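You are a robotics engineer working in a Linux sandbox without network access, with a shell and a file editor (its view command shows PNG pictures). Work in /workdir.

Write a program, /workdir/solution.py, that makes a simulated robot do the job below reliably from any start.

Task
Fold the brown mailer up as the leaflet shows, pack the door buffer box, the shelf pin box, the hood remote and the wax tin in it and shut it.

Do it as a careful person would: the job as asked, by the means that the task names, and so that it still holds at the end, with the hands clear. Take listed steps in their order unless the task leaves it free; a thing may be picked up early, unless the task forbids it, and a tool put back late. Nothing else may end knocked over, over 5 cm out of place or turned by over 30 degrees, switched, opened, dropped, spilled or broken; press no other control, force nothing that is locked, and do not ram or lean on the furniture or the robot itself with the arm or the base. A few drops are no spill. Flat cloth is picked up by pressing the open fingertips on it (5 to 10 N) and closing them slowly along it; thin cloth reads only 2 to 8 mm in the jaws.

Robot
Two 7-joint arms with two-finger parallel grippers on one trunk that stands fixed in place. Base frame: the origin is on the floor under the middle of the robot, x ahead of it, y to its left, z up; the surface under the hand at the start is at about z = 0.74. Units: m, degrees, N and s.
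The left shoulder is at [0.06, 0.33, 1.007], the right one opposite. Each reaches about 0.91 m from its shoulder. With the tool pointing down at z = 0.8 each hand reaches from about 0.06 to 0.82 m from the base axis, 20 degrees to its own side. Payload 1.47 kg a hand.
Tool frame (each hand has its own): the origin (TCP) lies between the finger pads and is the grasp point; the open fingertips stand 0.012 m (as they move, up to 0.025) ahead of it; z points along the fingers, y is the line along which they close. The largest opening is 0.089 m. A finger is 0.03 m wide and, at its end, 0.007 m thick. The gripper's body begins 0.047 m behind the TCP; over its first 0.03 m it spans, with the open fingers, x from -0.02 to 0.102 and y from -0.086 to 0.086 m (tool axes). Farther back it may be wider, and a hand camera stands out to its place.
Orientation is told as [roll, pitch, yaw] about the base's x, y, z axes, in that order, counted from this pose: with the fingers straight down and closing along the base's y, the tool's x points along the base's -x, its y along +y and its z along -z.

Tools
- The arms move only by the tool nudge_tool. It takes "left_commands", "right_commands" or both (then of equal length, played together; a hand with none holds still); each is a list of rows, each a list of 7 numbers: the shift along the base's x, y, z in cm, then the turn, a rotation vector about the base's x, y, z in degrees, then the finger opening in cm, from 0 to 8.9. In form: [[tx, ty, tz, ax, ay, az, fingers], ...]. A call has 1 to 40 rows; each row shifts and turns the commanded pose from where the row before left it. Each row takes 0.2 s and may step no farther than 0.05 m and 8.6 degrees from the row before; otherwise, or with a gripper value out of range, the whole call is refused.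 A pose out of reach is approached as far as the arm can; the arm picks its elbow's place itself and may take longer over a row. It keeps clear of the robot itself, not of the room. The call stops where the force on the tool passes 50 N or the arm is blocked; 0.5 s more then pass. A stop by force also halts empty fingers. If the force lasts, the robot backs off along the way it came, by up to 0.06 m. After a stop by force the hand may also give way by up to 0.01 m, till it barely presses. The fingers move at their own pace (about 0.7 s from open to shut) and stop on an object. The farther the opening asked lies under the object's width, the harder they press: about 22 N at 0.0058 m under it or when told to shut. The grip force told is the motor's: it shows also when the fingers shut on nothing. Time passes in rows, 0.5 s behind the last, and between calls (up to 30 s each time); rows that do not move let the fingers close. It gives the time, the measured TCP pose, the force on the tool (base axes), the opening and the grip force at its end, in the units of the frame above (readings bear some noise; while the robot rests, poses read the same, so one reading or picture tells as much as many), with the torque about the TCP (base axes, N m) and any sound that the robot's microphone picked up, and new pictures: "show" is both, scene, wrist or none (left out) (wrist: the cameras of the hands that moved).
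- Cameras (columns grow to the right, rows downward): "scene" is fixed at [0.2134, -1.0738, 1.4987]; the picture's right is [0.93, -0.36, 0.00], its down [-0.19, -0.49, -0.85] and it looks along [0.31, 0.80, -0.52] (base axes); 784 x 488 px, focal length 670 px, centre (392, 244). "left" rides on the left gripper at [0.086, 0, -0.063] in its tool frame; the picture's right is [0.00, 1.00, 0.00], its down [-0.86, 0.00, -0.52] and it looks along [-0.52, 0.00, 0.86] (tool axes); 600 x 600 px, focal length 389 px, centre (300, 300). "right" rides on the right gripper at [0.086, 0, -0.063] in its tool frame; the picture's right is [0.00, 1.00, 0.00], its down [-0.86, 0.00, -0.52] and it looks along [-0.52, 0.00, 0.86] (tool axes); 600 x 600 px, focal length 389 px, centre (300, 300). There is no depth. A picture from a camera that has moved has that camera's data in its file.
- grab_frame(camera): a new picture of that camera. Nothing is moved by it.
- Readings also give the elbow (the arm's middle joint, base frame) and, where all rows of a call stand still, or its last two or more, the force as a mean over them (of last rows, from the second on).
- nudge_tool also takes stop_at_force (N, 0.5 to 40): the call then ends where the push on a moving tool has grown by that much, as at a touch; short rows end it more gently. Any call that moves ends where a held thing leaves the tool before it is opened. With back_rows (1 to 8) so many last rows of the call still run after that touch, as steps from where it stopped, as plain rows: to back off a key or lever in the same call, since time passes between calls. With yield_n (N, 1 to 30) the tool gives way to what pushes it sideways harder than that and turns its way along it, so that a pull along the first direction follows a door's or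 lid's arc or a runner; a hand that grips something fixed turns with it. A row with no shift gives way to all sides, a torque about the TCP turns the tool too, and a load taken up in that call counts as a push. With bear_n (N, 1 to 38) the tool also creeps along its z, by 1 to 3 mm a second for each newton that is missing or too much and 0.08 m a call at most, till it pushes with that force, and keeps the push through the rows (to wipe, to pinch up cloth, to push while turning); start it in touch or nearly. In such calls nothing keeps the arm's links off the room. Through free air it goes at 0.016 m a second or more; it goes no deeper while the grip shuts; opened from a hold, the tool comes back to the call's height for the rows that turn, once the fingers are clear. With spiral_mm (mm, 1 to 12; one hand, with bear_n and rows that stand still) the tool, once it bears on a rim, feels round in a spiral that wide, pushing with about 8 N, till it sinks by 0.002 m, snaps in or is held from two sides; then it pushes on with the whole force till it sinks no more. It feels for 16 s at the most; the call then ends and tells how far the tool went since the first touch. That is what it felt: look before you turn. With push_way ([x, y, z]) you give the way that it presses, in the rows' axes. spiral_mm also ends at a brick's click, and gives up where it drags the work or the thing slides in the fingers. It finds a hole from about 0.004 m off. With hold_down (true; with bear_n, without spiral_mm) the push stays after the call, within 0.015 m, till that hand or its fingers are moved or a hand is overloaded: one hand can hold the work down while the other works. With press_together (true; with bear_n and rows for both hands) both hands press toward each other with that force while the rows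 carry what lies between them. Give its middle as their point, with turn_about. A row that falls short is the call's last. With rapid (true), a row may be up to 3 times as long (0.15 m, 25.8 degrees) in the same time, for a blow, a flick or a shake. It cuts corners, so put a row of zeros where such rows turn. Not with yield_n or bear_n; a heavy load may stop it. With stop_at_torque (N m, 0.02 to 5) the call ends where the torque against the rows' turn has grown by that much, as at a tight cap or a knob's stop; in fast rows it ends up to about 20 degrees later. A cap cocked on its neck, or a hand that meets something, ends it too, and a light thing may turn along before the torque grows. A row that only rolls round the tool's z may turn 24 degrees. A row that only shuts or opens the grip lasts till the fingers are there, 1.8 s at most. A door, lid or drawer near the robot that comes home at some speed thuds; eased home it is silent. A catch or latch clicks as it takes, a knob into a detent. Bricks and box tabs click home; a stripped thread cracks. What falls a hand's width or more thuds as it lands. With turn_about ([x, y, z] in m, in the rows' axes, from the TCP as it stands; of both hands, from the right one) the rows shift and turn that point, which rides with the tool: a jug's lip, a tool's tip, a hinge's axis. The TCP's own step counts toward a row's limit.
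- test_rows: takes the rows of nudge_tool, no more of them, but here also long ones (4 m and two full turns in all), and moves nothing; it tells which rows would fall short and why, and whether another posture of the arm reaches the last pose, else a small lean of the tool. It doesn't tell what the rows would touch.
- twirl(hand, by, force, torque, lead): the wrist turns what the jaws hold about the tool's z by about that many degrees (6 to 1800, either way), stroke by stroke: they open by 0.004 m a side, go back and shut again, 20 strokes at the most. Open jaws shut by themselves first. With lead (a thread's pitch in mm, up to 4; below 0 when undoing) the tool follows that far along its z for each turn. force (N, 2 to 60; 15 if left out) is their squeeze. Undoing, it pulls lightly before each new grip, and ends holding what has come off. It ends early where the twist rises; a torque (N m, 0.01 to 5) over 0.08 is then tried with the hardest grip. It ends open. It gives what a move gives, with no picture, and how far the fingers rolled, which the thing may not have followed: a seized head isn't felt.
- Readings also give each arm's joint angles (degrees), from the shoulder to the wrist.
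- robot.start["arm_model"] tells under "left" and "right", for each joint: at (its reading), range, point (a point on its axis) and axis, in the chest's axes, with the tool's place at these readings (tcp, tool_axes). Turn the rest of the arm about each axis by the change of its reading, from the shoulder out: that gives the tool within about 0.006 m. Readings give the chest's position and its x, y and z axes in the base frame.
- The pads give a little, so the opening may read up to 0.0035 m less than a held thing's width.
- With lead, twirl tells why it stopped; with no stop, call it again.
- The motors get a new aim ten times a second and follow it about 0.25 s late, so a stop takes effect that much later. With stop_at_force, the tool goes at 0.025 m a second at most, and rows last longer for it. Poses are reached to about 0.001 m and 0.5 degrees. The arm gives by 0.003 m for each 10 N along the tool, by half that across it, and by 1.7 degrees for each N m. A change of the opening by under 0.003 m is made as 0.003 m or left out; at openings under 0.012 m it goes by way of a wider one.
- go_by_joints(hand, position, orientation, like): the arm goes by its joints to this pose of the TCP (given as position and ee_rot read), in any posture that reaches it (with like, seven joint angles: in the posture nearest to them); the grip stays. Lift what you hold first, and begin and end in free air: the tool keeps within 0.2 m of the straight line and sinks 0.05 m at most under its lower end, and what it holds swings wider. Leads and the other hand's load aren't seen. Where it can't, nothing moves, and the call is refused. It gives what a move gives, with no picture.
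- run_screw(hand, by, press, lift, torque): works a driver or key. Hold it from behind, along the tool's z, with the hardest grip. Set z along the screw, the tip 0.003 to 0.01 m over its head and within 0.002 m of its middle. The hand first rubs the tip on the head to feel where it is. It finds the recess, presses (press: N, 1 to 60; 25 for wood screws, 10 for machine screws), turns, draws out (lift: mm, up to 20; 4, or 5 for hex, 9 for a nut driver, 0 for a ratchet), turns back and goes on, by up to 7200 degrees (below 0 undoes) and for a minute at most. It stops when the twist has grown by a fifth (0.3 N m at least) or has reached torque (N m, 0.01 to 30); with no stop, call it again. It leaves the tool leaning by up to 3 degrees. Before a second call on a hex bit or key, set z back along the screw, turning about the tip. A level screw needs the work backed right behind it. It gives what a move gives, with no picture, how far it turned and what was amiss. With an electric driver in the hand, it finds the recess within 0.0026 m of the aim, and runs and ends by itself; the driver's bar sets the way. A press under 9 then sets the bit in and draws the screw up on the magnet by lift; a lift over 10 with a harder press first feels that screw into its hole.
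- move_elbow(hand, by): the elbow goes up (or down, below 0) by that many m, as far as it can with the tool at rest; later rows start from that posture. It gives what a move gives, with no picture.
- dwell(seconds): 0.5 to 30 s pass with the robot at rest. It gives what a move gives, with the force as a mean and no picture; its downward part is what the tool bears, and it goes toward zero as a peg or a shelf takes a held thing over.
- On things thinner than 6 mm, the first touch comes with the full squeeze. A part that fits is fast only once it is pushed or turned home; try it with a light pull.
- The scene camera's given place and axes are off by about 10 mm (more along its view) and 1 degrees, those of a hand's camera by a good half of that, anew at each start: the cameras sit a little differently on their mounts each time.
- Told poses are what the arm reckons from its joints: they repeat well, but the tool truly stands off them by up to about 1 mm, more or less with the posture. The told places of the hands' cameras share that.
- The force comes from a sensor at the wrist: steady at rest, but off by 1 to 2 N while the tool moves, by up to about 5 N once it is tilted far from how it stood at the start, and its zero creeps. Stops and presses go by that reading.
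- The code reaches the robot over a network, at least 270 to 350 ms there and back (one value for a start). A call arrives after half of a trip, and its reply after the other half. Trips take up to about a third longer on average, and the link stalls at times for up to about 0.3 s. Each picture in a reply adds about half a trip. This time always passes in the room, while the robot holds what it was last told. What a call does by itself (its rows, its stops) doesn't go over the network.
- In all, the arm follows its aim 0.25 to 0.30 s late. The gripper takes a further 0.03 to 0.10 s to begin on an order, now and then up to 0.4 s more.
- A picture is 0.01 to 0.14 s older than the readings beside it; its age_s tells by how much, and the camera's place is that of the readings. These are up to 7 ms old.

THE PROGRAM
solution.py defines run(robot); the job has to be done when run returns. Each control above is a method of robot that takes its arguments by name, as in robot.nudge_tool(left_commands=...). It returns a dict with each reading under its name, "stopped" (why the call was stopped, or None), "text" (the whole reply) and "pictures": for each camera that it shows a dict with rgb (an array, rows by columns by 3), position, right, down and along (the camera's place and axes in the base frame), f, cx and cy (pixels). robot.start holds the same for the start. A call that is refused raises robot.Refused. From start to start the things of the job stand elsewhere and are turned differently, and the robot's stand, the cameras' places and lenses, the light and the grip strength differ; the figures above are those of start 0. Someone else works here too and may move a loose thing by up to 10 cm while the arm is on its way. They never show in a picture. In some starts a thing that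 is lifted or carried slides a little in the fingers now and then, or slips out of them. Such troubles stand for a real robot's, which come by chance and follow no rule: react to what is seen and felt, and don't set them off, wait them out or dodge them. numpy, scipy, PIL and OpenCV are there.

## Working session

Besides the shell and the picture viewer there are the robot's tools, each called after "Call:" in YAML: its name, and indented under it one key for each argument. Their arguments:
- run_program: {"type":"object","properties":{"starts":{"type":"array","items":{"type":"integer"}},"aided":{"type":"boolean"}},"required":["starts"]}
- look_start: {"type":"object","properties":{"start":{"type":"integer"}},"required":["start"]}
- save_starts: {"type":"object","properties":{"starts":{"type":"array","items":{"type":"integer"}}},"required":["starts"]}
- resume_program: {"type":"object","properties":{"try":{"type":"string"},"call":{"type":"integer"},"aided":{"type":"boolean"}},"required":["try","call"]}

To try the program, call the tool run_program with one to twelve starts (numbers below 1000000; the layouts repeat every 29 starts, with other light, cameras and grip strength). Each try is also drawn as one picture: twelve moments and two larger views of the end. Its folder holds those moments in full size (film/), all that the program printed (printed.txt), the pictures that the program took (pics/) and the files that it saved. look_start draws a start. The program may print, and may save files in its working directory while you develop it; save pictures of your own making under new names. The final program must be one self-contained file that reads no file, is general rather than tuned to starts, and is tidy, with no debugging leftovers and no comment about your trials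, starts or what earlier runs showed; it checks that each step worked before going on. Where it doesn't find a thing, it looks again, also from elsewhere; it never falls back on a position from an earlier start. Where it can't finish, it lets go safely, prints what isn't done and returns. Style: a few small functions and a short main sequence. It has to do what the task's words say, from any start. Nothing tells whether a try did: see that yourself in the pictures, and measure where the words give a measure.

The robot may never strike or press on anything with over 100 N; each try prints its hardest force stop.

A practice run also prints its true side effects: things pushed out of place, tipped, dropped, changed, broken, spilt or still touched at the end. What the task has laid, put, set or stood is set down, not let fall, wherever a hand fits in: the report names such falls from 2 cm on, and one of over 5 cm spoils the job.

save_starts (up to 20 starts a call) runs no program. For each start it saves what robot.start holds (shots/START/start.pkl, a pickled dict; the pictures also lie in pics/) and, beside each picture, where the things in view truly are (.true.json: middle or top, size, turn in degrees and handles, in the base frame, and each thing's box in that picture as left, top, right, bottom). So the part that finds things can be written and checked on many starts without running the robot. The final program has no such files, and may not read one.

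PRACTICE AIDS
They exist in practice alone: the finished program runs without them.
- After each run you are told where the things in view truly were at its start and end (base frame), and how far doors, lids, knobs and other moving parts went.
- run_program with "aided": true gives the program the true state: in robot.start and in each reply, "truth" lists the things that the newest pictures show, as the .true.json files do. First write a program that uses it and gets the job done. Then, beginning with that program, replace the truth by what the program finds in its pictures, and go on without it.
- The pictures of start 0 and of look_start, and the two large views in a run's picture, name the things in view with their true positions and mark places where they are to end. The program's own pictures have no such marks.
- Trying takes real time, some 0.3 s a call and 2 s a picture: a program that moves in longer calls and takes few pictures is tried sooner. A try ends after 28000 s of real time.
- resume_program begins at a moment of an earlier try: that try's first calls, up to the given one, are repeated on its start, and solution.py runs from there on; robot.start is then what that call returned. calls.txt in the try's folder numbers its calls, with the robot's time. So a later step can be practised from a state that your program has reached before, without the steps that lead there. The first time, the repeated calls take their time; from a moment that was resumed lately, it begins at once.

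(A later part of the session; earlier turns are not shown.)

```bash
cd /workdir; cat src/e_things.py
```

```text
# ---------------------------------------------------------------- handling the things

LANE = 280  # this far beside the mailer's middle a hand can turn without meeting the standing lid


def reach_of(h, point):
    return np.linalg.norm((point - shoulder(h))[..., :2], axis=-1)


def side_of(scene, thing):
    return LEFT if thing.frame.y > scene.frame.world(MIDDLE)[1] else RIGHT


def grasp_of(h, thing, height=4):
    """The pose that takes the thing: across its width, or leaning back from it where it lies far off."""
    at = thing.frame.origin
    away, lean = azimuth_of(at - shoulder(h)), ramp(reach_of(h, at), [FAR, 700, 820, 860], [0, 10, 26, 34])
    if thing.round:
        camera, width = away if lean else h * 90, thing.width
    elif lean:
        quarters = round((away - thing.frame.yaw) / 90)
        camera, width = thing.frame.yaw + 90 * quarters, (thing.width, thing.length)[quarters % 2]
        lean /= np.sqrt(cos(camera - away))
    else:
        camera, width = -h * (-135 + (-h * thing.frame.yaw + 135) % 180), thing.width
    return BASE.pose(vec(*at[:2], thing.floor + height + 13 * sin(lean)), attitude(camera, lean, camera + 180), width)


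def lane(scene, h, pose, height):
    """The pose moved out beside the mailer, where the hand passes the standing lid."""
    u, v, _ = scene.frame.local(pose.at)
    if scene.folds['back'] > 45:
        v = h * max(h * v, LANE)
    return pose._replace(at=scene.frame.world((u, v, height)))


def crowded(scene, thing):
    """Whether the thing lies too near the box or its lid for the hand to take it."""
    u, v, _ = scene.frame.local(thing.frame.origin)
    return scene.folds['back'] > 45 and (np.hypot(u - 59, max(abs(v) - 141, 0)) < 108 or abs(u) < 90 and abs(v) < 185)


def hemmed_in(scene, h, thing):
    """Whether another thing lies where a finger has to come down."""
    _, axes, width = grasp_of(h, thing)
    fingers = thing.frame.origin + [axes @ (x, s * (width / 2 + 18), 0) for x in (-9, 9) for s in BOTH]
    return any((abs(other.frame.local(fingers)[:, :2]) < vec(other.length, other.width) / 2 + 8).all(1).any()
               for other in scene.things.values() if other is not thing)


def hover_over(bot, scene, h, name):
    """Go over the thing and look at it, till it is seen where it was expected. Tells whether it was."""
    for height in (140, 70, 70, 70):
        before = scene.things[name]
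        if crowded(scene, before):
            break
        hover = grasp_of(h, before).opened(OPEN).shifted(height * UP)
        bot.travel({h: [lane(scene, h, hover, 170), hover] if height > 70 else [hover]})
        thing = search_thing(name, [bot.view(h)], around(before.frame, 180, 3))
        if thing is None:
            break
        scene.things[name] = thing
        if height == 70 and np.linalg.norm(thing.frame.origin - before.frame.origin) < 15:
            return True
    return False


def leave(bot, scene, h):
    """Take the empty hand up from a thing on the table and back beside the mailer."""
    risen = bot.aim[h].at_height(170)
    bot.travel({h: [risen, lane(scene, h, risen, 170)]})


def on_top(thing, axes, shift=0):
    """The shut fingertips on the thing's top, or this far from there."""
    top = BASE.local(thing.frame.origin) + (thing.floor + KINDS[thing.name].height + 4) * UP
    return BASE.pose(top + shift, axes)


def slide(bot, h, top, *way):
    """Bear lightly on a thing's top at the first pose and slide it through the others."""
    over = top.shifted(45 * UP - 60 * top.axes[:, 2])
    bot.move(h, over.at_height(bot.aim[h].at[2] - TABLE), over)
    if bot.move(h, top.shifted(45 * UP), top.shifted(8 * UP), stop_at_force=3):
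        bot.touch(h, top)
    height = bot.pose(h).at[2] - top.at[2]
    if height < 25:
        bot.move(h, *4 * [bot.aim[h]], *[pose.shifted(height * UP) for pose in way],
                 step=6, turn=3, bear_n=4, push_way=[0, 0, -1])
    bot.let_up([h], 45)
    bot.shift(h, -70 * bot.aim[h].axes[:, 2])


def pull_out(bot, scene, h, thing):
    """Draw a thing away from the box, the hand leaning clear of the wall and the wing."""
    frame = scene.frame
    u, v, _ = frame.local(thing.frame.origin)
    top = on_top(thing, frame.axes @ attitude(h * 90, 25, h * (105 if u < 59 else 70)))
    park(bot, frame, {h: h * 90}, 190, 0)
    slide(bot, h, top, top.shifted(frame.axes @ (0, h * (LANE - 15) - v, 0)))


def draw_apart(bot, scene, h, thing):
    """Slide a thing away from a neighbour that leaves the fingers no room."""
    spot, top = free_spot(scene, h, thing, work_zone(scene.frame, scene.goal)), on_top(thing, grasp_of(h, thing).axes)
    slide(bot, h, top, top.shifted(spot - thing.frame.origin))


def close_on(bot, h, grasp):
    """Come down round a thing and grip it. Tells whether the fingers hold something of its width."""
    wide = grasp.opened(min(grasp.width + 24, OPEN))
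    bot.travel({h: [wide.shifted(28 * UP)]})
    if bot.move(h, wide, step=5, stop_at_force=8) and abs(bot.grip(h, grasp.width - 7) - grasp.width + 1) < 3.5:
        return True
    bot.grip(h, wide.width)
    return False


def pick(bot, scene, name, height=4):
    """Close a hand on the thing. Gives that hand and the thing as it lay."""
    for _ in range(6):
        h = side_of(scene, scene.things[name])
        if crowded(scene, scene.things[name]):
            pull_out(bot, scene, h, scene.things[name])
        elif hover_over(bot, scene, h, name):
            thing = scene.things[name]
            if hemmed_in(scene, h, thing):
                draw_apart(bot, scene, h, thing)
            elif close_on(bot, h, grasp_of(h, thing, height)):
                return h, thing
        leave(bot, scene, h)
        scene.search(name)
    raise Failed(f'the {name} could not be taken')


def holds(bot, h):
    return bot.pose(h).width > bot.aim[h].width + 2


def lower(bot, h, pose):
    """Lower what the hand holds till it stands. Tells how high above the pose that was."""
    bot.move(h, pose.shifted(-5 * UP), step=4, stop_at_force=3)
    return bot.pose(h).at[2] - pose.at[2]


def room_for(thing, blocked):
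    """For each cell of DESK, how far the thing would lie from the blocked cells if it were there."""
    stamp = around(BASE, 48, DESK.step).footprint(Thing(thing.name, Frame(0, 0, thing.frame.yaw)))
    return distance_from(cv2.dilate(np.uint8(blocked), stamp))


def free_spot(scene, h, thing, zone):
    """The nearest place on the hand's side where the thing is out of the way and easy to take."""
    others = sum(DESK.footprint(other) for other in scene.things.values() if other.name != thing.name)
    room = np.min([room_for(thing, zone) - 11, room_for(thing, ~scene.table), room_for(thing, others) - 12,
                   FAR - 10 - reach_of(h, DESK.points), h * scene.goal.local(DESK.points)[..., 1]], 0)
    if room.max() <= 0:
        raise Failed(f'there is no room for the {thing.name}')
    way = np.linalg.norm(DESK.points - thing.frame.origin, axis=2)
    cost = np.where(room > 0, way - 30 * np.minimum(room, 19), np.inf)
    return DESK.points[np.unravel_index(cost.argmin(), cost.shape)]


def put_aside(bot, scene, h, thing, zone):
    """Carry the thing that the hand has closed on to a free spot."""
    name, spot = thing.name, free_spot(scene, h, thing, zone)
    goal = bot.aim[h].shifted(spot - thing.frame.origin)
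    if bot.move(h, bot.aim[h].shifted(24 * UP), goal.shifted(24 * UP), goal.shifted(8 * UP), step=25) and holds(bot, h):
        lower(bot, h, goal)
    bot.grip(h, min(goal.width + 27, OPEN))
    bot.shift(h, 40 * UP)
    scene.things[name] = Thing(name, Frame(*(spot + bot.aim[h].at - goal.at)[:2], thing.frame.yaw))
    found = hover_over(bot, scene, h, name)
    leave(bot, scene, h)
    if not found:
        scene.search(name)


def in_the_way(scene, zone):
    """The names of the things that lie in the zone or too far off."""
    return [name for name, thing in scene.things.items() if not thing.floor and (
        distance_from(zone)[DESK.footprint(thing) > 0].min() < 7
        or reach_of(side_of(scene, thing), thing.frame.origin) > FAR)]


def clear_away(bot, scene, goal):
    zone = work_zone(scene.frame, goal)
    until(lambda: not in_the_way(scene, zone),
          lambda: put_aside(bot, scene, *pick(bot, scene, in_the_way(scene, zone)[0]), zone), 'making room', 10)


# ---------------------------------------------------------------- bringing the blank to the table's edge

CREEP = 1.2  # fingertips that drag the card go this much farther than it does


def work_place(scene):
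    """Where the blank is folded: square to the table, its front wall over the edge and its lid in reach."""
    edge = scene.edge
    u = np.clip(510 - edge.x, 52, 95)
    right_end = edge.local(DESK.points[scene.table])[:, 1].min()
    v = np.clip(edge.local(scene.frame.origin)[1], max(right_end + LANE + 65, -60), 50)
    return Frame(*edge.world((u, min(v, ramp(edge.x + u, [490, 510, 540], [50, 0, -100])), 0))[:2], edge.yaw)


def stroke(frame, goal, share=1.0):
    """Where the blank is after this share of one stroke toward the goal."""
    yaw = frame.yaw + share * np.clip(wrap(goal.yaw - frame.yaw), -50, 50)
    middle = (1 - share) * frame.world(MIDDLE) + share * goal.world(MIDDLE)
    return Frame(*(middle - rot(UP, yaw) @ MIDDLE)[:2], yaw)


def work_zone(frame, goal):
    """The cells of DESK that the blank sweeps on its way, and those that the hands need round it."""
    u, v, _ = np.moveaxis(goal.local(DESK.points), 2, 0)
    zone = (abs(u) < 35) & (abs(v) < 320) | (abs(u - 255) < 60) & (abs(v + 130) < 40)
    zone |= np.hypot(u - 59, np.maximum(abs(v) - 141, 0)) < 85
    for _ in range(4):
        for share in np.linspace(0, 1, 20):
            zone |= DESK.footprint(Mailer(stroke(frame, goal, share))) > 0
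        frame = stroke(frame, goal)
    return zone


def in_place(scene):
    u, v, _ = scene.goal.local(scene.frame.origin)
    return -8 < u < 6 and abs(v) < 10 and abs(wrap(scene.frame.yaw - scene.goal.yaw)) < 2.5


def drag_points(scene):
    """For each hand the middle of a small flap that stays on the table, in reach and well to its side."""
    frames = [stroke(scene.frame, scene.goal, share) for share in (0, CREEP / 2, CREEP)]
    spots = [vec(u, s * v, 0) for u, v in ((-90, 120), (0, 130), (0, 198), (90, 120), (185, 112)) for s in BOTH]

    def margin(pair):
        left, right = (np.array([frame.world(spot) for frame in frames]) for spot in pair)
        return min(*(left - right)[:, 1] / 2 - 80, *scene.edge.local(np.r_[left, right])[:, 0],
                   *730 - reach_of(LEFT, left), *730 - reach_of(RIGHT, right))

    return dict(zip(BOTH, max(permutations(spots, 2), key=margin)))


def drag(bot, scene):
    """Slide the blank under two fingertips by one stroke."""
    clear_away(bot, scene, scene.goal)
    points = drag_points(scene)

    def pose(h, share, z=0):
        point = stroke(scene.frame, scene.goal, share).world(points[h])
        return BASE.pose(BASE.local(point) + (z + 7) * UP, attitude(h * 90, 15, h * 100))

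    bot.travel({h: [pose(h, 0).at_height(bot.aim[h].at[2] - TABLE), pose(h, 0, 20)] for h in BOTH})
    heights = {h: bot.touch(h, pose(h, 0)) for h in BOTH}
    count = int(max(np.linalg.norm(pose(h, CREEP).at - pose(h, 0).at) for h in BOTH) / 7) + 2
    shares = [0, 0, 0, 0, *np.linspace(0, CREEP, min(count, 35))]
    bot.move_both({h: [pose(h, k, heights[h]) for k in shares] for h in BOTH}, bear_n=9)
    bot.let_up(BOTH, 60)
    scene.mailer = Mailer(stroke(scene.frame, scene.goal))
    scene.check()
```

```bash
cd /workdir; cat src/a_geo.py; cat dev/log.py dev/e.py dev/x.py dev/mk2.sh dev/tr.sh dev/lg.sh
```

```text
"""Fold the roll-end mailer, pack the four things in it and shut it.

Lengths are in mm and angles in degrees. A hand or a side is +1 (left) or -1 (right).
The mailer's own axes are u (toward the lid), v (to its left) and z (up from the table),
with the origin under the middle of its floor.
"""
from collections import namedtuple
from functools import partial
from itertools import permutations

import cv2
import numpy as np
from scipy.spatial.transform import Rotation

LEFT, RIGHT = 1, -1
BOTH = (LEFT, RIGHT)
NAME = {LEFT: 'left', RIGHT: 'right'}
TABLE = 740.0
OPEN = 89
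FAR = 680  # from a shoulder; beyond it an upright hand is at the end of its reach
UP = np.array([0.0, 0.0, 1.0])
TOOL_DOWN = np.diag([-1.0, 1.0, -1.0])
ramp = np.interp


class Failed(Exception):
    """A step did not work and cannot be made good."""


# ---------------------------------------------------------------- geometry

def sin(a):
    return np.sin(np.radians(a))


def cos(a):
    return np.cos(np.radians(a))


def wrap(a, low=-180):
    return (a - low) % 360 + low


def vec(*parts):
    return np.array(parts, float)


def level(azimuth):
    return vec(cos(azimuth), sin(azimuth), 0)


def azimuth_of(d):
    return np.degrees(np.arctan2(d[1], d[0]))


def rot(axis, angle):
    axis = np.asarray(axis, float)
    return Rotation.from_rotvec(axis / np.linalg.norm(axis) * angle, degrees=True).as_matrix()


def turn_of(matrix):
    return Rotation.from_matrix(matrix).as_rotvec(degrees=True)


def span(a, b, step):
    return np.linspace(a, b, int(abs(b - a) / step) + 2)


def attitude(camera, lean=0, toward=0):
    """Fingers down, the hand's camera at an azimuth, its body leaning toward another."""
    return rot(level(toward + 90), lean) @ rot(UP, camera - 180) @ TOOL_DOWN


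def leaning(camera, lean):
    """The same with the lean as a level vector."""
    return attitude(camera, np.linalg.norm(lean), azimuth_of(lean))


def lean_of(axes):
    """The lean of an attitude as a level vector."""
    return level(azimuth_of(-axes[:, 2])) * np.degrees(np.arccos(min(-axes[2, 2], 1)))


def roll_of(h, axes):
    """The camera's azimuth, mirrored for the left hand, in the range that the wrist can pass through."""
    upright = leaning(180, lean_of(axes)).T @ axes
    return wrap(-h * (180 - azimuth_of(upright[:, 0])), -145)


def tip_length(width):
    """How far the fingertips stand ahead of the TCP at this opening."""
    return np.sqrt(55 ** 2 - (width / 2 - 9) ** 2) - 29.9


class Pose(namedtuple('Pose', 'at axes width')):
    """A hand's TCP and axes in the base frame, and its opening."""

    def shifted(self, by):
        return self._replace(at=self.at + by)

    def at_height(self, z):
        return self._replace(at=vec(*self.at[:2], TABLE + z))

    def opened(self, width):
        return self._replace(width=width)

    def rocked(self, turn):
        """Turned about the fingertips."""
        reach = self.axes[:, 2] * tip_length(self.width)
        return Pose(self.at + reach - turn @ reach, turn @ self.axes, self.width)


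class Frame:
    """A place and turn on the table."""

    def __init__(self, x, y, yaw):
        self.x, self.y, self.yaw = x, y, yaw
        self.origin, self.axes = vec(x, y, TABLE), rot(UP, yaw)

    def world(self, p):
        return self.origin + np.asarray(p, float) @ self.axes.T

    def local(self, p):
        return (p - self.origin) @ self.axes

    def pose(self, p, axes, width=0, finger=None):
        """The pose with the middle of the fingertips at p, or else the lowest corner
        of the pad that lies in the direction `finger`."""
        tip = vec(0, 0, tip_length(width))
        if finger is not None:
            tip[0] = -15 * np.clip(axes[2, 0] / 0.15, -1, 1)
            tip[1] = width / 2 * np.sign(axes[:, 1] @ finger)
        return Pose(self.world(p - axes @ tip), self.axes @ axes, width)


BASE = Frame(0, 0, 0)


# ---------------------------------------------------------------- the things

def mailer_panels():
    """name: (parent, point on its crease, direction away from the crease, outline when flat)"""
    def both_sides(half):
        return half + [(u, -v) for u, v in half[::-1]]

    panels = {
        'floor': (None, (59, 0), (-1, 0), both_sides([(-59, 98.3), (59, 98.3)])),
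        'front': ('floor', (-59, 0), (-1, 0),
                  both_sides([(-110, 2), (-113, 8), (-121, 11), (-121, 95), (-59, 95)])),
        'back': ('floor', (59, 0), (1, 0), both_sides([(59, 95), (122, 95)])),
        'lid': ('back', (122, 0), (1, 0), both_sides([(122, 87), (237, 87)])),
        'tuck': ('lid', (237, 0), (1, 0), both_sides([(237, 82.5), (275, 82.5), (288.5, 76.5), (294.3, 62)])),
    }
    ear = [(61, 95), (119.5, 95), (117.5, 125), (104.5, 149.5), (61, 149.5)]
    wing = [(125, 86.5), (132, 104), (144, 120), (159, 133), (178, 141), (212, 141), (230, 86.5)]
    for s in BOTH:
        for name, parent, outline in (
                ('front ear', 'front', [(-u, v) for u, v in ear]), ('back ear', 'back', ear),
                ('wing', 'lid', wing),
                ('outer', 'floor', [(-60, 98.3), (60, 98.3), (60, 161.4), (-60, 161.4)]),
                ('top', ('outer', s), [(-57, 161.4), (57, 161.4), (57, 168.1), (-57, 168.1)]),
                ('inner', ('top', s), [(-56.5, 168.1), (56.5, 168.1), (53.5, 230), (-53.5, 230)])):
            panels[name, s] = (parent, (0, s * outline[0][1]), (0, s), [(u, s * v) for u, v in outline])
    return panels


PANELS = mailer_panels()
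MIDDLE = vec(55, 0, 0)  # of the flat blank


class Slab:
    """An upright prism, with points along the rims of its two faces."""

    def __init__(self, outline, height):
        outline = np.array(outline, float)
        if cv2.contourArea(outline.astype('f4'), oriented=True) < 0:
            outline = outline[::-1]
        self.corners = np.array([[[*p, z] for p in outline] for z in (0, height)])
        points, outward = [], []
        for a, b in zip(outline, np.roll(outline, -1, 0)):
            count = max(int(np.linalg.norm(b - a) / 4), 1)
            for k in (np.arange(count) + 0.5) / count:
                points += [[*(a + (b - a) * k), z] for z in (0, height)]
                outward += 2 * [vec(b[1] - a[1], a[0] - b[0], 0) / np.linalg.norm(b - a)]
        self.points, self.outward = np.array(points), np.array(outward)
        self.faces = np.outer(np.sign(self.points[:, 2] - height / 2), UP)


class Mailer:
    """The mailer's place and the angles of its creases."""
    slabs = {name: Slab(panel[3], 3) for name, panel in PANELS.items()}

    def __init__(self, frame, folds=()):
        self.frame, self.folds = frame, {**dict.fromkeys(PANELS, 0.0), **dict(folds)}

    def parts(self):
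        """(slab, axes, origin) of each panel in the base frame."""
        placed = {None: (self.frame.axes, self.frame.origin)}
        for name, (parent, crease, away, _) in PANELS.items():
            axes, origin = placed[parent]
            crease, fold = vec(*crease, 1.5), rot((away[1], -away[0], 0), self.folds[name])
            placed[name] = axes @ fold, origin + axes @ (crease - fold @ crease)
        return [(self.slabs[name], *placed[name]) for name in PANELS]


# A thing's top is painted in patches: (x, y, length, width, corner radius, log of its colour over the table's).
# They tell its look as far in from its rim as `known`.
Kind = namedtuple('Kind', 'height patches known', defaults=[np.inf])
KINDS = {
    'door buffer box': Kind(17, [(0, 0, 66, 44, 0, (0.54, 0.5, 0.45)), (0, -5, 66, 2, 0, (-0.2, 0, -0.1)),
                                 (16.5, -14, 21, 9, 0, (0, 0, 0)), (-1, 8, 54, 5, 0, (0.3, 0.33, 0.28))]),
    'hood remote': Kind(16, [(0, 0, 78, 36, 4, (-0.7, -0.7, -0.7)), (-27, 0, 6, 20, 0, (-0.1, -0.1, -0.1)),
                             *[(x, 0, 10.5, 10.5, 5.2, (0.2, 0.2, 0.2)) for x in (-15, -1.3, 12.5)],
                             (26.5, 0, 10.5, 10.5, 5.2, (-0.5, 0, -0.5))]),
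    'shelf pin box': Kind(18, [(0, 0, 40, 62, 0, (-0.5, -0.2, 0.17)), (-5, 0, 2, 62, 0, (0.3, 0.3, 0.35)),
                               (-13, -16, 11, 22, 0, (0.25, 0.22, 0.22)), (7.5, 0, 6, 50, 0, (0.1, 0.15, 0.3))]),
    'wax tin': Kind(18, [(0, 0, 48, 48, 24, (0.2, -0.46, -0.6))], 5),
}


class Thing:
    """One of the things to pack. Its length lies along the frame's first axis; it is taken across its width."""

    def __init__(self, name, frame, floor=0):
        self.name, self.frame, self.floor = name, frame, floor
        self.length, self.width = KINDS[name].patches[0][2:4]
        self.corners = [(1, 1, 0), (-1, 1, 0), (-1, -1, 0), (1, -1, 0)] * vec(self.length, self.width, 0) / 2
        self.round = self.length == self.width

    def parts(self):
        return [(Slab(self.corners[:, :2], KINDS[self.name].height), self.frame.axes, self.frame.origin)]


# ======== dev layer
import pickle, time, traceback
np.set_printoptions(precision=1, suppress=True, linewidth=200)
Frame.__repr__ = lambda s: f'F({s.x:.1f},{s.y:.1f},{s.yaw:.1f})'
TR = {}; TRUTHS={}
import builtins
LOG=open('log.txt','w')
def print(*a,**k): builtins.print(*a,**{**k,'file':LOG},flush=True)
def resumed(bot,run):
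    d=pickle.load(open(f'/workdir/runs/{run}/scene.pkl','rb')); sc=Scene.__new__(Scene); sc.bot=bot
    for h in BOTH: bot.cameras[h].error,bot.cameras[h].gain=d['cams'][h]
    sc.edge=Frame(d['edge'][0],0,d['edge'][1]); sh=DESK.points.shape[:2]; sc.table=np.unpackbits(d['table'])[:sh[0]*sh[1]].reshape(sh)>0
    for c in ('scene','left','right'): bot.robot.grab_frame(camera=c)
    F,A=truth_mailer(); sc.mailer=Mailer(F,{k:v for k,v in A.items() if abs(v)>2}); sc.goal=work_place(sc); sc.things={}
    for n in KINDS:
        t=TR.get(n)
        if t: c=np.array(t['centre'])*1000; sc.things[n]=Thing(n,Frame(c[0],c[1],t['yaw']+90*(n in('hood remote','shelf pin box'))),3*(abs(F.local(c))[:2]<(59,95)).all())
    sc.shut=False; SC.append(sc); report(0,sc); return sc
def guarded(f):
    try: f()
    except Exception as e: print('FAILED',repr(e),[f'{f.name}:{f.lineno}' for f in traceback.extract_tb(e.__traceback__) if f.name not in ('g','<lambda>','until')]); builtins.print('FAILED')
def short(k): return (''.join(w[0] for w in k[0].split())+k[0][1]*(k[0] in('top','wing'))+'RxL'[k[1]+1]) if isinstance(k,tuple) else k[0]
def tkey(n):
    w=n.split(); s={'left':1,'right':-1}.get(w[0])
    if s is None: return w[0]
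    return ({'front':'front ear','back':'back ear','outer':'outer','inner':'inner','wall':'top','lid':'wing'}[w[1]],s)
def truth_mailer():
    T=TR
    if 'brown mailer' not in T: return None
    m=T['brown mailer']; F=Frame(m['centre'][0]*1000,m['centre'][1]*1000,wrap(m['yaw']+90))
    if 'left outer wall' in T and 'right outer wall' in T:
        d=np.array(T['left outer wall']['pivot'])-np.array(T['right outer wall']['pivot']); F=Frame(F.x,F.y,wrap(azimuth_of(d)-90))
    a={tkey(k):t['now'] for k,t in T.items() if 'now' in t}
    for k,t in T.items():
        if k.endswith(' ear') and k.split()[1] not in a:
            ax=np.array(t['axis']); ax=ax*np.sign(ax[2]+1e-9); a[k.split()[1]]=np.degrees(np.arctan2(ax[2],(F.axes.T@ax)[0]*(1 if 'back' in k else -1))) if ax[2]>.1 else 0
    return F,a
def within(n):
    import inspect
    return any(f.function==n for f in inspect.stack(0)[:9])
class Spy:
    def __init__(s,r): s.r=r; s.start=r.start; s.Refused=r.Refused; s.n=0
    def __getattr__(s,k):
        def call(**kw):
            rep=getattr(s.r,k)(**kw); s.n+=1
            if k=='grab_frame' and rep.get('truth'):
                tr=rep['truth']; tr=tr['things'] if isinstance(tr,dict) else tr
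                TR.update({t['name'].replace('brown mailer ',''):t for t in tr})
                TRUTHS[s.n]=(kw['camera'],tr,list(rep['pictures'][kw['camera']]['position'])); pickle.dump(TRUTHS,open('truths.pkl','wb'))
            for l in rep['text'].split('\n'):
                if k!='grab_frame' and not within('let_up') and l and not l.startswith(('t:','left_','right_','chest','pictures')) and 'joints allow' not in l and 'changed by as much' not in l and not ('stop_at_force' in kw and 'grown' in l) and not l.startswith(QUIET): print(f'  >{s.n}',l[:150])
            if k!='grab_frame': trace(s.n,k,kw,rep)
            return rep
        return call
TRACE=open('trace.txt','w'); SC=[]
def trace(n,k,kw,rep):
    import inspect
    F=SC[0].frame if SC else BASE; b=Bot.__new__(Bot); b.reply=rep
    names=[f.function for f in inspect.stack(0)[2:9] if f.function not in ('move','move_both','shift','g','<lambda>','until','do_job','f','with_room','guarded','run','<module>')][:2]
    o=f'{n} t{rep["t"]:.0f} '+'<'.join(names)+' '+(rep['stopped'] or '')[:12]
    for h in BOTH:
        mv=NAME[h]+'_commands' in kw or kw.get('hand')==NAME[h]
        if mv or np.linalg.norm(b.force(h))>2: o+=f" |{NAME[h][0].upper() if mv else NAME[h][0]} {F.local(b.tip(h))} F{F.axes.T@b.force(h)} w{b.pose(h).width:.0f}"+(f" q{b.read(h,'joint angles').round().astype(int)}" if mv else '')
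    tr=rep.get('truth')
    if tr:
        tr=tr['things'] if isinstance(tr,dict) else tr; keepTR=dict(TR); TR.clear(); TR.update({t['name'].replace('brown mailer ',''):t for t in tr})
        t=truth_mailer(); TR.clear(); TR.update(keepTR)
        if t: o+=f' T{F.local(t[0].origin)[:2]} {wrap(t[0].yaw-F.yaw):.1f} '+' '.join(f'{short(k)}={v:.0f}' for k,v in t[1].items() if abs(v)>2)
    TRACE.write(' '.join(o.split()).replace('[ ','[').replace(' ]',']')+'\n'); TRACE.flush()
QUIET=('hardest press','stops so far')
NOISE='let_up'
def hook(owner,name,after=None,before=None):
    f=getattr(owner,name) if owner else globals()[name]
    def g(*a,**k):
        if before: before(*a)
        r=f(*a,**k)
        if after: after(r,*a)
        return r
    setattr(owner,name,g) if owner else globals().__setitem__(name,g)
def report(seen,sc,*a):
    t=truth_mailer(); f=sc.frame
    if t:
        F,A=t; o=f'err{vec(f.x-F.x,f.y-F.y,wrap(f.yaw-F.yaw))} '+' '.join(f"{short(k)}={v:.0f}/{A.get(k,-99):.0f}" for k,v in sc.folds.items() if abs(v)>.5 or abs(A.get(k,0))>2)
    else: o=' '.join(f"{short(k)}={v:.0f}" for k,v in sc.folds.items() if abs(v)>.5)
    print(f'#{sc.bot.robot.n} {f} {seen or 0:.2f} {o}')
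def keep(sc):
    pickle.dump(dict(cams={h:(c.error,c.gain) for h,c in sc.bot.cameras.items()},edge=(sc.edge.x,sc.edge.yaw),table=np.packbits(sc.table)),open('scene.pkl','wb'))
hook(Scene,'check',report,lambda *a:[TR.pop(k) for k in list(TR) if k not in KINDS])
hook(Scene,'__init__',lambda r,sc,b:(SC.append(sc),report(0,sc),print('edge',sc.edge),keep(sc)))
def thing_seen(r,name,views,chart,*a):
    t=TR.get(name)
    if r is None: print('  not seen',name,t and t['centre'])
    elif t:
        e=vec(r.frame.x-t['centre'][0]*1000,r.frame.y-t['centre'][1]*1000,wrap(2*(r.frame.yaw-t['yaw']-90*(name in('hood remote','shelf pin box'))))/2*(name!='wax tin'))
        if abs(e).max()>3.5: print('  thing off',name,r.frame,e,len(views))
hook(None,'search_thing',thing_seen)
def is_short(r,b,h):
    if r and not within('let_up'): print(f'  SHORT {b.robot.n}',NAME[h],b.pose(h).at-b.aim[h].at,turn_of(b.pose(h).axes@b.aim[h].axes.T),b.force(h),b.read(h,'joint angles').round())
hook(Bot,'fell_short',is_short)
hook(None,'free_spot',lambda r,sc,h,t,z:print(f'#{sc.bot.robot.n} aside',t.name,t.frame,r[:2]))
def rep(bot,F,tag='',hands=BOTH,q=False):
    print(f'  {bot.robot.n}',tag,*[f"|{NAME[h][0]} {F.local(bot.tip(h))} F{F.axes.T@bot.force(h)} w{bot.pose(h).width:.0f}"+(f" q{bot.read(h,'joint angles').round().astype(int)}" if q else '') for h in hands])
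for _n in ('drag','fold_front','lift_back','fold_back','fold_ears','fold_side','stand_lid_up','carry_in','put_right','pull_out','fold_wing','crease_tuck','shut_lid','lead_lid_down','press_lid'):
    hook(None,_n,None,lambda b,sc,*a,_n=_n:print(f'== {b.robot.n} {_n}',*[x for x in a if not isinstance(x,Thing)],f't={b.reply.get("t",0):.0f}'))
hook(None,'pry',lambda r,b,*a:r or print('  pry failed',b.robot.n))
hook(None,'fit_mailer',lambda r,v,m,l=(),*a:list(l)==['front','back'] and len(v)==1 and print('  walls',*['%.0f/%.0f'%(r[0].folds[k],truth_mailer()[1].get(k,-99)) for k in l],SC[0].frame.local(r[0].frame.origin)[:2]))
hook(None,'iron_top',lambda r,b,*a:r or print('  iron failed'))
hook(None,'roll_in',lambda r,b,*a:print('  roll_in',r))
hook(None,'lower',lambda r,b,*a:abs(r)>2.5 and print('  lowered',round(r,1)))
def box_seen(r,b,sc,h,name,*a):
    r=sc.things[name]; t=TR.get(name); print('  in box',name,r.floor,sc.frame.local(r.frame.origin)[:2],t and (sc.frame.local(np.array(t['centre'])*1000),t['yaw'],t['tilt']))
hook(None,'find_packed',box_seen)
def boxed(sc):
    sc.mailer.folds.update({'front':90,'back':90,**{(n,s):89 for n in ('front ear','back ear','outer','top','inner') for s in BOTH}}); return sc
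def do_job(bot,scene):
    for what,done,action,tries in the_steps(bot,scene): until(done,action,what,tries)
hook(None,'draw_apart',None,lambda b,sc,h,t:print(f'== {b.robot.n} draw_apart',t.name,t.frame))

PL=[]
def mailer_fit(r,v,m,l=(),*a):
    if within('place') and not l:
        p=r[0].frame.world([-WALLS,WALLS]); PL.append((p,r[1]))
        if len(PL)%2==0: print(f'  hold {SC[0].bot.robot.n} d={abs(PL[-1][0]-PL[-2][0]).max():.1f} s={PL[-2][1]:.2f}/{PL[-1][1]:.2f}',*[SC[0].frame.local(SC[0].bot.tip(h)) for h in SC[0].bot.bearing])
hook(None,'fit_mailer',mailer_fit)
def looked_in(r,b,sc,h):
    o=[]
    for th in sc.packed:
        t=TR.get(th.name); p=sc.frame.local(th.frame.origin)[:2]
        e=t and vec(th.frame.x-t['centre'][0]*1000,th.frame.y-t['centre'][1]*1000,wrap(2*(th.frame.yaw-t['yaw']-90*(th.name in('hood remote','shelf pin box'))))/2*(th.name!='wax tin'))
        o.append(f"{th.name[0]}{p} y{wrap(2*(th.frame.yaw-sc.frame.yaw))/2*(not th.round):.0f} e{e}")
    print('  look_in',b.robot.n,*o,astray(sc))
hook(None,'look_in',looked_in)
hook(Bot,'let_up',None,lambda b,hs,z:within('press_lid') and rep(b,SC[0].frame,'pressed',[LEFT]))
def run(robot):
    bot=Bot(Spy(robot))
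    def f():
        do_job(bot,Scene(bot)); builtins.print('DONE')
    guarded(f)
def truths(bot,sc,tag):
    bot.robot.grab_frame(camera='scene'); o=[]
    for n in KINDS:
        t=TR.get(n)
        if t: o.append(f"{n[0]}{sc.frame.local(np.array(t['centre'])*1000)} y{wrap(2*(t['yaw']+90*(n in('hood remote','shelf pin box'))-sc.frame.yaw))/2:.0f} t{t['tilt']}")
    print('TRUE',tag,*o)
def misplace(bot,sc,name,*tos,off=(0,0,0)):
    v=sc.frame.local(sc.things[name].frame.origin)[1]; h=LEFT if v>0 else RIGHT
    frame,thing=hold_box(bot,sc,-h),sc.things[name]; start=frame.local(thing.frame.origin)
    def pose(at):
        axes = leaning(180, [-18, h * ramp(h * at[1], [-10, 45, 75], [20, 0, -14])])
        return on_top(thing, frame.axes @ axes, frame.axes @ (at - start + (12, -h * 6, 0)+off))
    park(bot, frame, {h: 180}, 160, 0)
    slide(bot,h,pose(start),*[pose(vec(*t,0)) for t in tos]); bot.let_up([-h],50); look_in(bot,sc,h); truths(bot,sc,'misplaced '+name)

def bend_lid(bot,sc,to):
    frame=hold_box(bot,sc,RIGHT); park(bot,frame,{LEFT:90},290,OPEN)
    bot.move(LEFT,pushing_pose(frame,0).shifted(frame.axes@(15,0,130))._replace(width=OPEN)); 
    P=lambda a:between(frame,lid_point(a,0,-10,1.5)-(85,0,0),lid_point(a,0,-10,1.5))
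    bot.move(LEFT,P(-4).shifted(70*UP),P(-4)); bot.move(LEFT,*[P(a) for a in span(-4,to,4)],step=10); bot.move(LEFT,*[P(a) for a in span(to,12,4)]);bot.shift(LEFT,100*UP)
    bot.let_up([RIGHT],50); check_lid(sc,{'lid':15})
def run(robot):
    bot=Bot(Spy(robot))
    def f():
        sc=boxed(resumed(bot,'108_start717')); sc.check(); look_in(bot,sc,LEFT); truths(bot,sc,'start')
        misplace(bot,sc,'wax tin',(-38,20))
        tidy_up(bot,sc); truths(bot,sc,'tidied')
        fold_wing(bot,sc,RIGHT); fold_wing(bot,sc,LEFT)
        bend_lid(bot,sc,48)
        fold_flaps(bot,sc)
        bend_lid(bot,sc,48)
        shut_lid(bot,sc); press_lid(bot,sc); print(sc.shut); truths(bot,sc,'end')
    guarded(f)
#!/bin/bash
cd /workdir; cat src/*.py "$@" > solution.py; python3 -c "import ast;ast.parse(open('solution.py').read())"
#!/bin/bash
# tr.sh run from to [q]
awk -v a=$2 -v b=$3 '$1>=a && $1<=b' /workdir/runs/$1/trace.txt | if [ -z "$4" ]; then sed 's/ q\[[^]]*\]//g'; else cat; fi | sed -E 's/ t[0-9]+ / /; s/stopped in r/STOP/; s/<[a-z_]*//; s/\.[0-9]*//g' | sed -E "s/ (${5:-XX})=-?[0-9]+//g" | cut -c1-210
#!/bin/bash
# lg.sh run [regex of folds to hide]
sed -E "s/ (${2:-XX})=[-0-9]+\/[-0-9]+//g; s/\/-99//g; s/the commanded pose is now the measured one//; s/  +/ /g" /workdir/runs/$1/log.txt | cut -c1-190
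```

```bash
cd /workdir; cat src/b_see.py
```

```text
# ---------------------------------------------------------------- seeing

FINGERS_IN_VIEW = np.array([[(0, 430), (90, 372), (165, 372), (165, 475), (95, 600), (0, 600)],
                            [(600, 430), (510, 372), (435, 372), (435, 475), (505, 600), (600, 600)]])
BODY_IN_VIEW = 552  # from this row on


class Camera:
    """What has been learnt about a hand camera: the error of its told mounting and its colour cast."""

    def __init__(self):
        self.error = np.zeros(7)
        self.gain = None


class View:
    """A hand camera's picture, taken with open fingers."""

    def __init__(self, picture, camera):
        self.camera = camera
        self.place = np.array(picture['position']) * 1000
        self.axes = np.array([picture['right'], picture['down'], picture['along']], float)
        self.focal, self.centre = picture['f'], vec(picture['cx'], picture['cy']) - 0.5
        self.clear = np.ones(picture['rgb'].shape[:2], np.uint8)
        cv2.fillPoly(self.clear, FINGERS_IN_VIEW, 0)
        self.clear[BODY_IN_VIEW:] = 0
        rgb = cv2.GaussianBlur(picture['rgb'].astype('f4'), (0, 0), 0.8)
        if camera.gain is None:
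            camera.gain = self.grey_balance(rgb)
        rgb = rgb * camera.gain + 13
        self.brown = (rgb[..., 0] - rgb[..., 2]) / rgb.sum(2)
        self.card = np.float32(self.clear * np.where(self.brown > CARD_TINT, 1, -1))
        self.colours = np.log(rgb / np.median(rgb[self.clear > 0]))
        self.trust = np.minimum(cv2.distanceTransform(np.pad(self.clear, 1), cv2.DIST_L2, 3)[1:-1, 1:-1], 30) ** 2

    def grey_balance(self, rgb):
        """Channel gains that make the table grey."""
        grid = np.mgrid[480:800:8, -450:450:8].reshape(2, -1).T
        at = self.project(BASE.world(np.c_[grid, 0 * grid[:, 0]]))
        colours = sample(rgb, at[sample(self.clear, at) > 0]) + 1
        colours = colours[colours.sum(1) > 0.5 * np.median(colours.sum(1))]
        warmth = (colours[:, 0] - colours[:, 2]) / colours.sum(1)
        grey = np.median(colours[warmth < np.percentile(warmth, 10) + 0.06], 0)
        return (grey.mean() / grey).astype('f4')

    def project(self, points, error=None):
        error = self.camera.error if error is None else error
        p = (points - self.place) @ self.axes.T - error[:3]
        p = p @ Rotation.from_rotvec(error[3:6], degrees=True).as_matrix()
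        return self.centre + self.focal * (1 + error[6] / 100) * p[..., :2] / np.maximum(p[..., 2:], 10)

    def shape_of(self, thing):
        """The mask of the thing as it would look from here."""
        mask = np.zeros_like(self.clear)
        for slab, axes, origin in thing.parts():
            faces = np.rint(self.project(slab.corners @ axes.T + origin) * 16).astype('i4')
            sides = np.stack([faces[0], faces[1], np.roll(faces[1], 1, 0), np.roll(faces[0], 1, 0)], 1)
            for polygon in (*faces, *sides):
                cv2.fillPoly(mask, [polygon], 1, shift=4)
        return mask

    def from_above(self, image, chart, z):
        """The image redrawn on the chart, for what lies at this height."""
        return sample(image, self.project(chart.points + UP * z))

    def weight(self, chart, z):
        """How well each cell of the chart is seen."""
        return self.from_above(self.trust, chart, z) * (300 / np.linalg.norm(chart.points - self.place, axis=2)) ** 4


def sample(image, at):
    """The image's values at these (column, row) places; 0 outside of it."""
    shape = at.shape[:-1]
    grid = at.reshape(-1, shape[-1] if len(shape) > 1 else 1, 2).astype('f4')
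    return cv2.remap(image, grid, None, cv2.INTER_LINEAR).reshape(shape + image.shape[2:])


class Chart:
    """A raster on the table with x along its columns and y along its rows."""

    def __init__(self, low, high, step):
        self.low, self.step = vec(*low), step
        y, x = np.mgrid[low[1]:high[1]:step, low[0]:high[0]:step]
        self.points = BASE.world(np.dstack([x, y, 0 * x]))

    def cells(self, points):
        return (np.asarray(points)[..., :2] - self.low) / self.step

    def footprint(self, thing):
        mask = np.zeros(self.points.shape[:2], np.uint8)
        for slab, axes, origin in thing.parts():
            cv2.fillPoly(mask, [np.rint(self.cells(slab.corners[0] @ axes.T + origin)).astype('i4')], 1)
        return mask


def around(frame, radius, step):
    return Chart((frame.x - radius, frame.y - radius), (frame.x + radius + 1, frame.y + radius + 1), step)


DESK = Chart((200, -760), (1040, 760), 3)
CARD_TINT = 0.115
SHADED_TABLE = vec(-0.2, -0.2, -0.2)
SHADED_CARD = vec(-0.4, -0.65, -0.95)
HUES = np.float32([(0.3, 0.3, 0.3), (1, 0, -1), (-0.7, 1.4, -0.7)]).T


def rim_points(thing):
    """The points on the thing's rims, and the normals of the two surfaces that meet at each."""
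    return [np.vstack(each) for each in zip(*[
        (slab.points @ axes.T + origin, slab.outward @ axes.T, slab.faces @ axes.T)
        for slab, axes, origin in thing.parts()])]


def find_rim(view, thing, reach):
    """Where the picture shows the thing's outline, within `reach` pixels of where it is expected:
    the rim points' numbers, their normals, the places found along those, and the share found."""
    points, outward, faces = rim_points(thing)
    at, sight = view.project(points), view.place - points
    along = view.project(points + np.cross(faces, outward)) - at
    normal = along[:, ::-1] * (1, -1) / (np.linalg.norm(along, axis=1)[:, None] + 1e-9)
    mask = view.shape_of(thing)
    covered = lambda d: sample(mask, at + d * normal) > 0
    normal[covered(2.5)] *= -1
    keep = np.sum(outward * sight, 1) * np.sum(faces * sight, 1) < 0
    keep &= ~covered(2) & ~covered(4) & ~covered(0.6 * reach) & covered(-3)
    for d in (-reach - 3, 0, reach + 3):
        keep &= sample(view.clear, at + d * normal) > 0
    index = np.flatnonzero(keep)
    if not len(index):
        return index, normal[index], np.zeros(0), 0
    offsets = np.arange(-reach - 2.5, reach + 2.6, 0.5)
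    line = sample(view.brown, at[index, None] + offsets[:, None] * normal[index, None])
    step = (line[:, :-10] + line[:, 2:-8] + line[:, 4:-6] - line[:, 6:-4] - line[:, 8:-2] - line[:, 10:]) / 3
    a, b, c = step[:, :-2], step[:, 1:-1], step[:, 2:]
    peaks = b * (b >= a) * (b >= c) * (b > 0.045) * np.exp(-0.5 * (offsets[6:-6] / reach) ** 2)
    places = offsets[6:-6] + 0.25 * (a - c) / np.minimum(a - 2 * b + c, -1e-9)
    found, good = places[np.arange(len(index)), peaks.argmax(1)], peaks.max(1) > 0
    index = index[good]
    return index, normal[index], np.sum(at[index] * normal[index], 1) + found[good], len(good)


def fit(views, make, start, spread, reaches=(20, 12, 7, 4, 3), calibrate=False):
    """Adjust the numbers from which `make` builds a thing till its outline matches the pictures,
    and with `calibrate` the cameras' errors too. Gives the numbers and the share of the outline seen."""
    cameras = list(dict.fromkeys(view.camera for view in views)) if calibrate else []
    count = len(start)
    x = np.concatenate([start] + [camera.error for camera in cameras])
    prior = np.concatenate([start] + [np.zeros(7)] * len(cameras))
    spread = np.concatenate([spread] + [(5, 5, 5, 0.6, 0.6, 0.6, 1)] * len(cameras))

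    def misses(x, rims):
        errors = {camera: x[count + 7 * i:][:7] for i, camera in enumerate(cameras)}
        points = rim_points(make(x[:count]))[0]
        return np.concatenate([np.sum(view.project(points[index], errors.get(view.camera)) * normal, 1) - found
                               for view, (index, normal, found, _) in zip(views, rims)])

    for reach in reaches:
        rims = [find_rim(view, make(x[:count]), reach) for view in views]
        miss = misses(x, rims)
        slope = np.array([(misses(x + 0.01 * d, rims) - miss) / 0.01 for d in np.eye(len(x))]).T
        change = np.zeros(len(x))
        for scale in (reach / 2, reach / 3, reach / 4, reach / 4):
            weighted = slope.T / (1 + ((miss + slope @ change) / scale) ** 2) ** 2 / 9
            change = -np.linalg.solve(weighted @ slope + np.diag(spread ** -2.0),
                                      weighted @ miss + (x - prior) / spread ** 2)
        x = x + change
        for i, camera in enumerate(cameras):
            camera.error = x[count + 7 * i:][:7]
    return x[:count], np.sum(abs(misses(x, rims)) < 2) / max(sum(rim[3] for rim in rims), 1)


def search_mailer(views, folds):
    """The mailer's rough place anywhere on the table, from the card that lies flat."""
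    votes = sum(view.from_above(view.card, DESK, 3) for view in views).clip(-1, 1)
    stamp = around(BASE, 321, DESK.step)
    votes = np.pad(votes, len(stamp.points) // 2)
    best = -np.inf, None
    for yaw in range(-180, 180, 4):
        inside = stamp.footprint(Mailer(Frame(0, 0, yaw), folds)).astype('f4')
        score = cv2.matchTemplate(votes, 2 * inside - cv2.dilate(inside, np.ones((15, 15))), cv2.TM_CCORR)
        if score.max() > best[0]:
            best = score.max(), Frame(*DESK.points[np.unravel_index(score.argmax(), score.shape)][:2], yaw)
    return Mailer(best[1], folds)


def overlap(views, mailer):
    """How many more of the pixels that the mailer would cover are card than are not."""
    return sum(np.sum(view.card[view.shape_of(mailer) > 0]) for view in views)


def slide_mailer(views, mailer):
    """The mailer shifted and turned, step by step, for as long as it covers more card."""
    score = overlap(views, mailer)
    for size in (32, 16, 8, 4):
        better = True
        while better:
            better = False
            for x, y, yaw in np.vstack([np.eye(3), -np.eye(3)]) * (size, size, size / 3):
                moved = Mailer(Frame(mailer.frame.x + x, mailer.frame.y + y, mailer.frame.yaw + yaw), mailer.folds)
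                if (gained := overlap(views, moved)) > score + 50:
                    mailer, score, better = moved, gained, True
    return mailer


def choose_folds(views, mailer, choices):
    """The mailer with that choice of crease angles which covers most card; in doubt the first."""
    mailers = [Mailer(mailer.frame, {**mailer.folds, **choice}) for choice in choices]
    scores = [overlap(views, each) + 250 * (each is mailers[0]) for each in mailers]
    return mailers[np.argmax(scores)]


def fit_mailer(views, mailer, loose=(), **options):
    """The mailer moved, and its loose creases turned, to match the pictures; and how well it does."""
    def make(x):
        return Mailer(Frame(*x[:3]), {**mailer.folds, **dict(zip(loose, x[3:]))})

    f = mailer.frame
    x, seen = fit(views, make, [f.x, f.y, f.yaw] + [mailer.folds[name] for name in loose],
                  [30, 30, 10] + [10] * len(loose), **options)
    return make(x), seen


def bare_table(views):
    """The cells of DESK that show the grey table top."""
    votes = 0
    for view in views:
        seen = view.from_above(view.clear, DESK, 0) > 0
        colours = view.from_above(view.colours, DESK, 0)
        grey, light = seen & (np.ptp(colours, axis=2) < 0.15), colours.mean(2)
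        votes = votes + 2 * (grey & (light > np.percentile(light[grey], 85) - 0.95)) - 1 * seen
    bare = cv2.morphologyEx(np.uint8(votes > 0), cv2.MORPH_OPEN, np.ones((3, 3)))
    _, labels, sizes, _ = cv2.connectedComponentsWithStats(bare)
    return (labels > 0) & (sizes[labels, cv2.CC_STAT_AREA] > 1000)


def near_edge(bare):
    """A frame on the table's near edge, straight ahead of the robot and facing inward."""
    rows = np.flatnonzero(bare.any(1))
    x, y = DESK.points[rows, bare[rows].argmax(1), :2].T
    lines = [(x[i] - slope * y[i], slope) for i in range(0, len(x), 4) for slope in np.arange(-0.3, 0.3, 0.005)]
    start, slope = max(lines, key=lambda line: np.sum(abs(x - line[0] - line[1] * y) < 5))
    on = abs(x - start - slope * y) < 7
    slope, start = np.polyfit(y[on], x[on], 1)
    return Frame(start - DESK.step / 2, 0, -azimuth_of((1, slope)))


def mosaic(views, chart, z):
    """The log colours of what lies at this height, mostly from the nearest views."""
    total, weights = 0, 1e-9
    for view in views:
        weight = view.weight(chart, z)[..., None]
        total, weights = total + weight * view.from_above(view.colours, chart, z), weights + weight
    return np.float32(total / weights)


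def painted(name, yaw, step, ground, slant):
    """The thing seen from above on a ground of that colour, its sides reaching as far as `slant`;
    and how far each cell lies outside of it, which is endlessly far where its look is not known."""
    def distance(patch, shift=0):
        x, y, length, width, radius, _ = patch
        out = abs(Frame(0, 0, yaw).local(points - shift)[..., :2] - (x, y)) - (length / 2, width / 2) + radius
        return np.linalg.norm(np.maximum(out, 0), axis=2) + np.minimum(out.max(2), 0) - radius

    points, patches = around(BASE, 60, step).points, KINDS[name].patches
    outside = np.min([distance(patches[0], k * slant) for k in np.linspace(0, 1, 5)], 0)
    picture = np.zeros(points.shape) + ground
    sides = (outside + 0.5, vec(*patches[0][5]) - 0.45)
    for cells, colour in [sides] + [(distance(each), each[5]) for each in patches]:
        picture += np.clip(0.5 - cells / max(step, 2), 0, 1)[..., None] * (colour - picture)
    return np.float32(picture @ HUES), np.where(outside > -KINDS[name].known, outside, np.inf)


def edges_of(image):
    """The image's gradients, all of much the same strength, so that shadows count for little."""
    slopes = np.dstack(np.gradient(cv2.GaussianBlur(image, (0, 0), 1), axis=(0, 1)))
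    return slopes / (np.linalg.norm(slopes, axis=2, keepdims=True) + 0.03)


def correlation(image, picture, mask):
    """For each cell of the image, how well what lies round it correlates with the masked picture."""
    mask = np.float32(mask / mask.sum())
    picture = picture - np.tensordot(mask, picture)
    shared = sum(cv2.filter2D(image[..., c], -1, mask * picture[..., c]) for c in range(image.shape[2]))
    varied = cv2.filter2D(np.sum(image ** 2, 2), -1, mask) - np.sum(cv2.filter2D(image, -1, mask) ** 2, 2)
    return shared / np.sqrt((abs(varied) + 0.005) * np.tensordot(mask, picture ** 2).sum())


def matches(name, views, chart, yaws, floor, slant=0 * UP):
    """Yield the frames where the painted thing is most like the pictures, and how much.
    In the box the remote is as dark as the shade round it, so there only its top is compared."""
    image, scores = mosaic(views, chart, floor + KINDS[name].height) @ HUES, []
    edges, margin = edges_of(image), -2 if floor and name == 'hood remote' else 6
    for yaw in yaws:
        picture, outside = painted(name, yaw, chart.step, SHADED_CARD if floor else SHADED_TABLE, slant * (margin > 0))
        score = correlation(image, picture, outside < margin)
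        if slant.any():
            score = 0.4 * score + 0.6 * correlation(edges, edges_of(picture), outside < margin - 3)
        scores.append(score)
    scores, turns = np.max(scores, 0), np.argmax(scores, 0)
    for _ in range(4):
        cell = np.unravel_index(scores.argmax(), scores.shape)
        yield Frame(*chart.points[cell][:2], yaws[turns[cell]]), scores[cell]
        scores[np.linalg.norm(chart.points - chart.points[cell], axis=2) < 40] = -1


def search_thing(name, views, chart, floor=0, least=0.55):
    """The thing, searched for coarsely on the chart and then finely, or None if it is not seen.
    In the chart's middle, where it is expected, a fainter match will do."""
    height, no_turn, found = KINDS[name].height, name == 'wax tin', []
    for rough, _ in matches(name, views, chart, [0] if no_turn else np.arange(0, 360, 12), floor):
        yaws = [0] if no_turn else rough.yaw + np.add.outer((0, 180), np.arange(-12, 13, 2)).ravel()
        for view in sorted(views, key=lambda view: -view.weight(around(rough, 36, 12), floor + height).min())[:2]:
            sight = view.place - rough.origin
            found.append(next(matches(name, [view], around(rough, 64, 1), yaws, floor,
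                                      sight * (1, 1, 0) * height / sight[2])))
        if max(score for _, score in found) > 0.62:
            break
    frame, score = max(found, key=lambda each: each[1])
    if np.linalg.norm(frame.origin - chart.points.mean((0, 1))) < 12:
        least = min(least, 0.45)
    return Thing(name, frame, floor) if score > least else None
```

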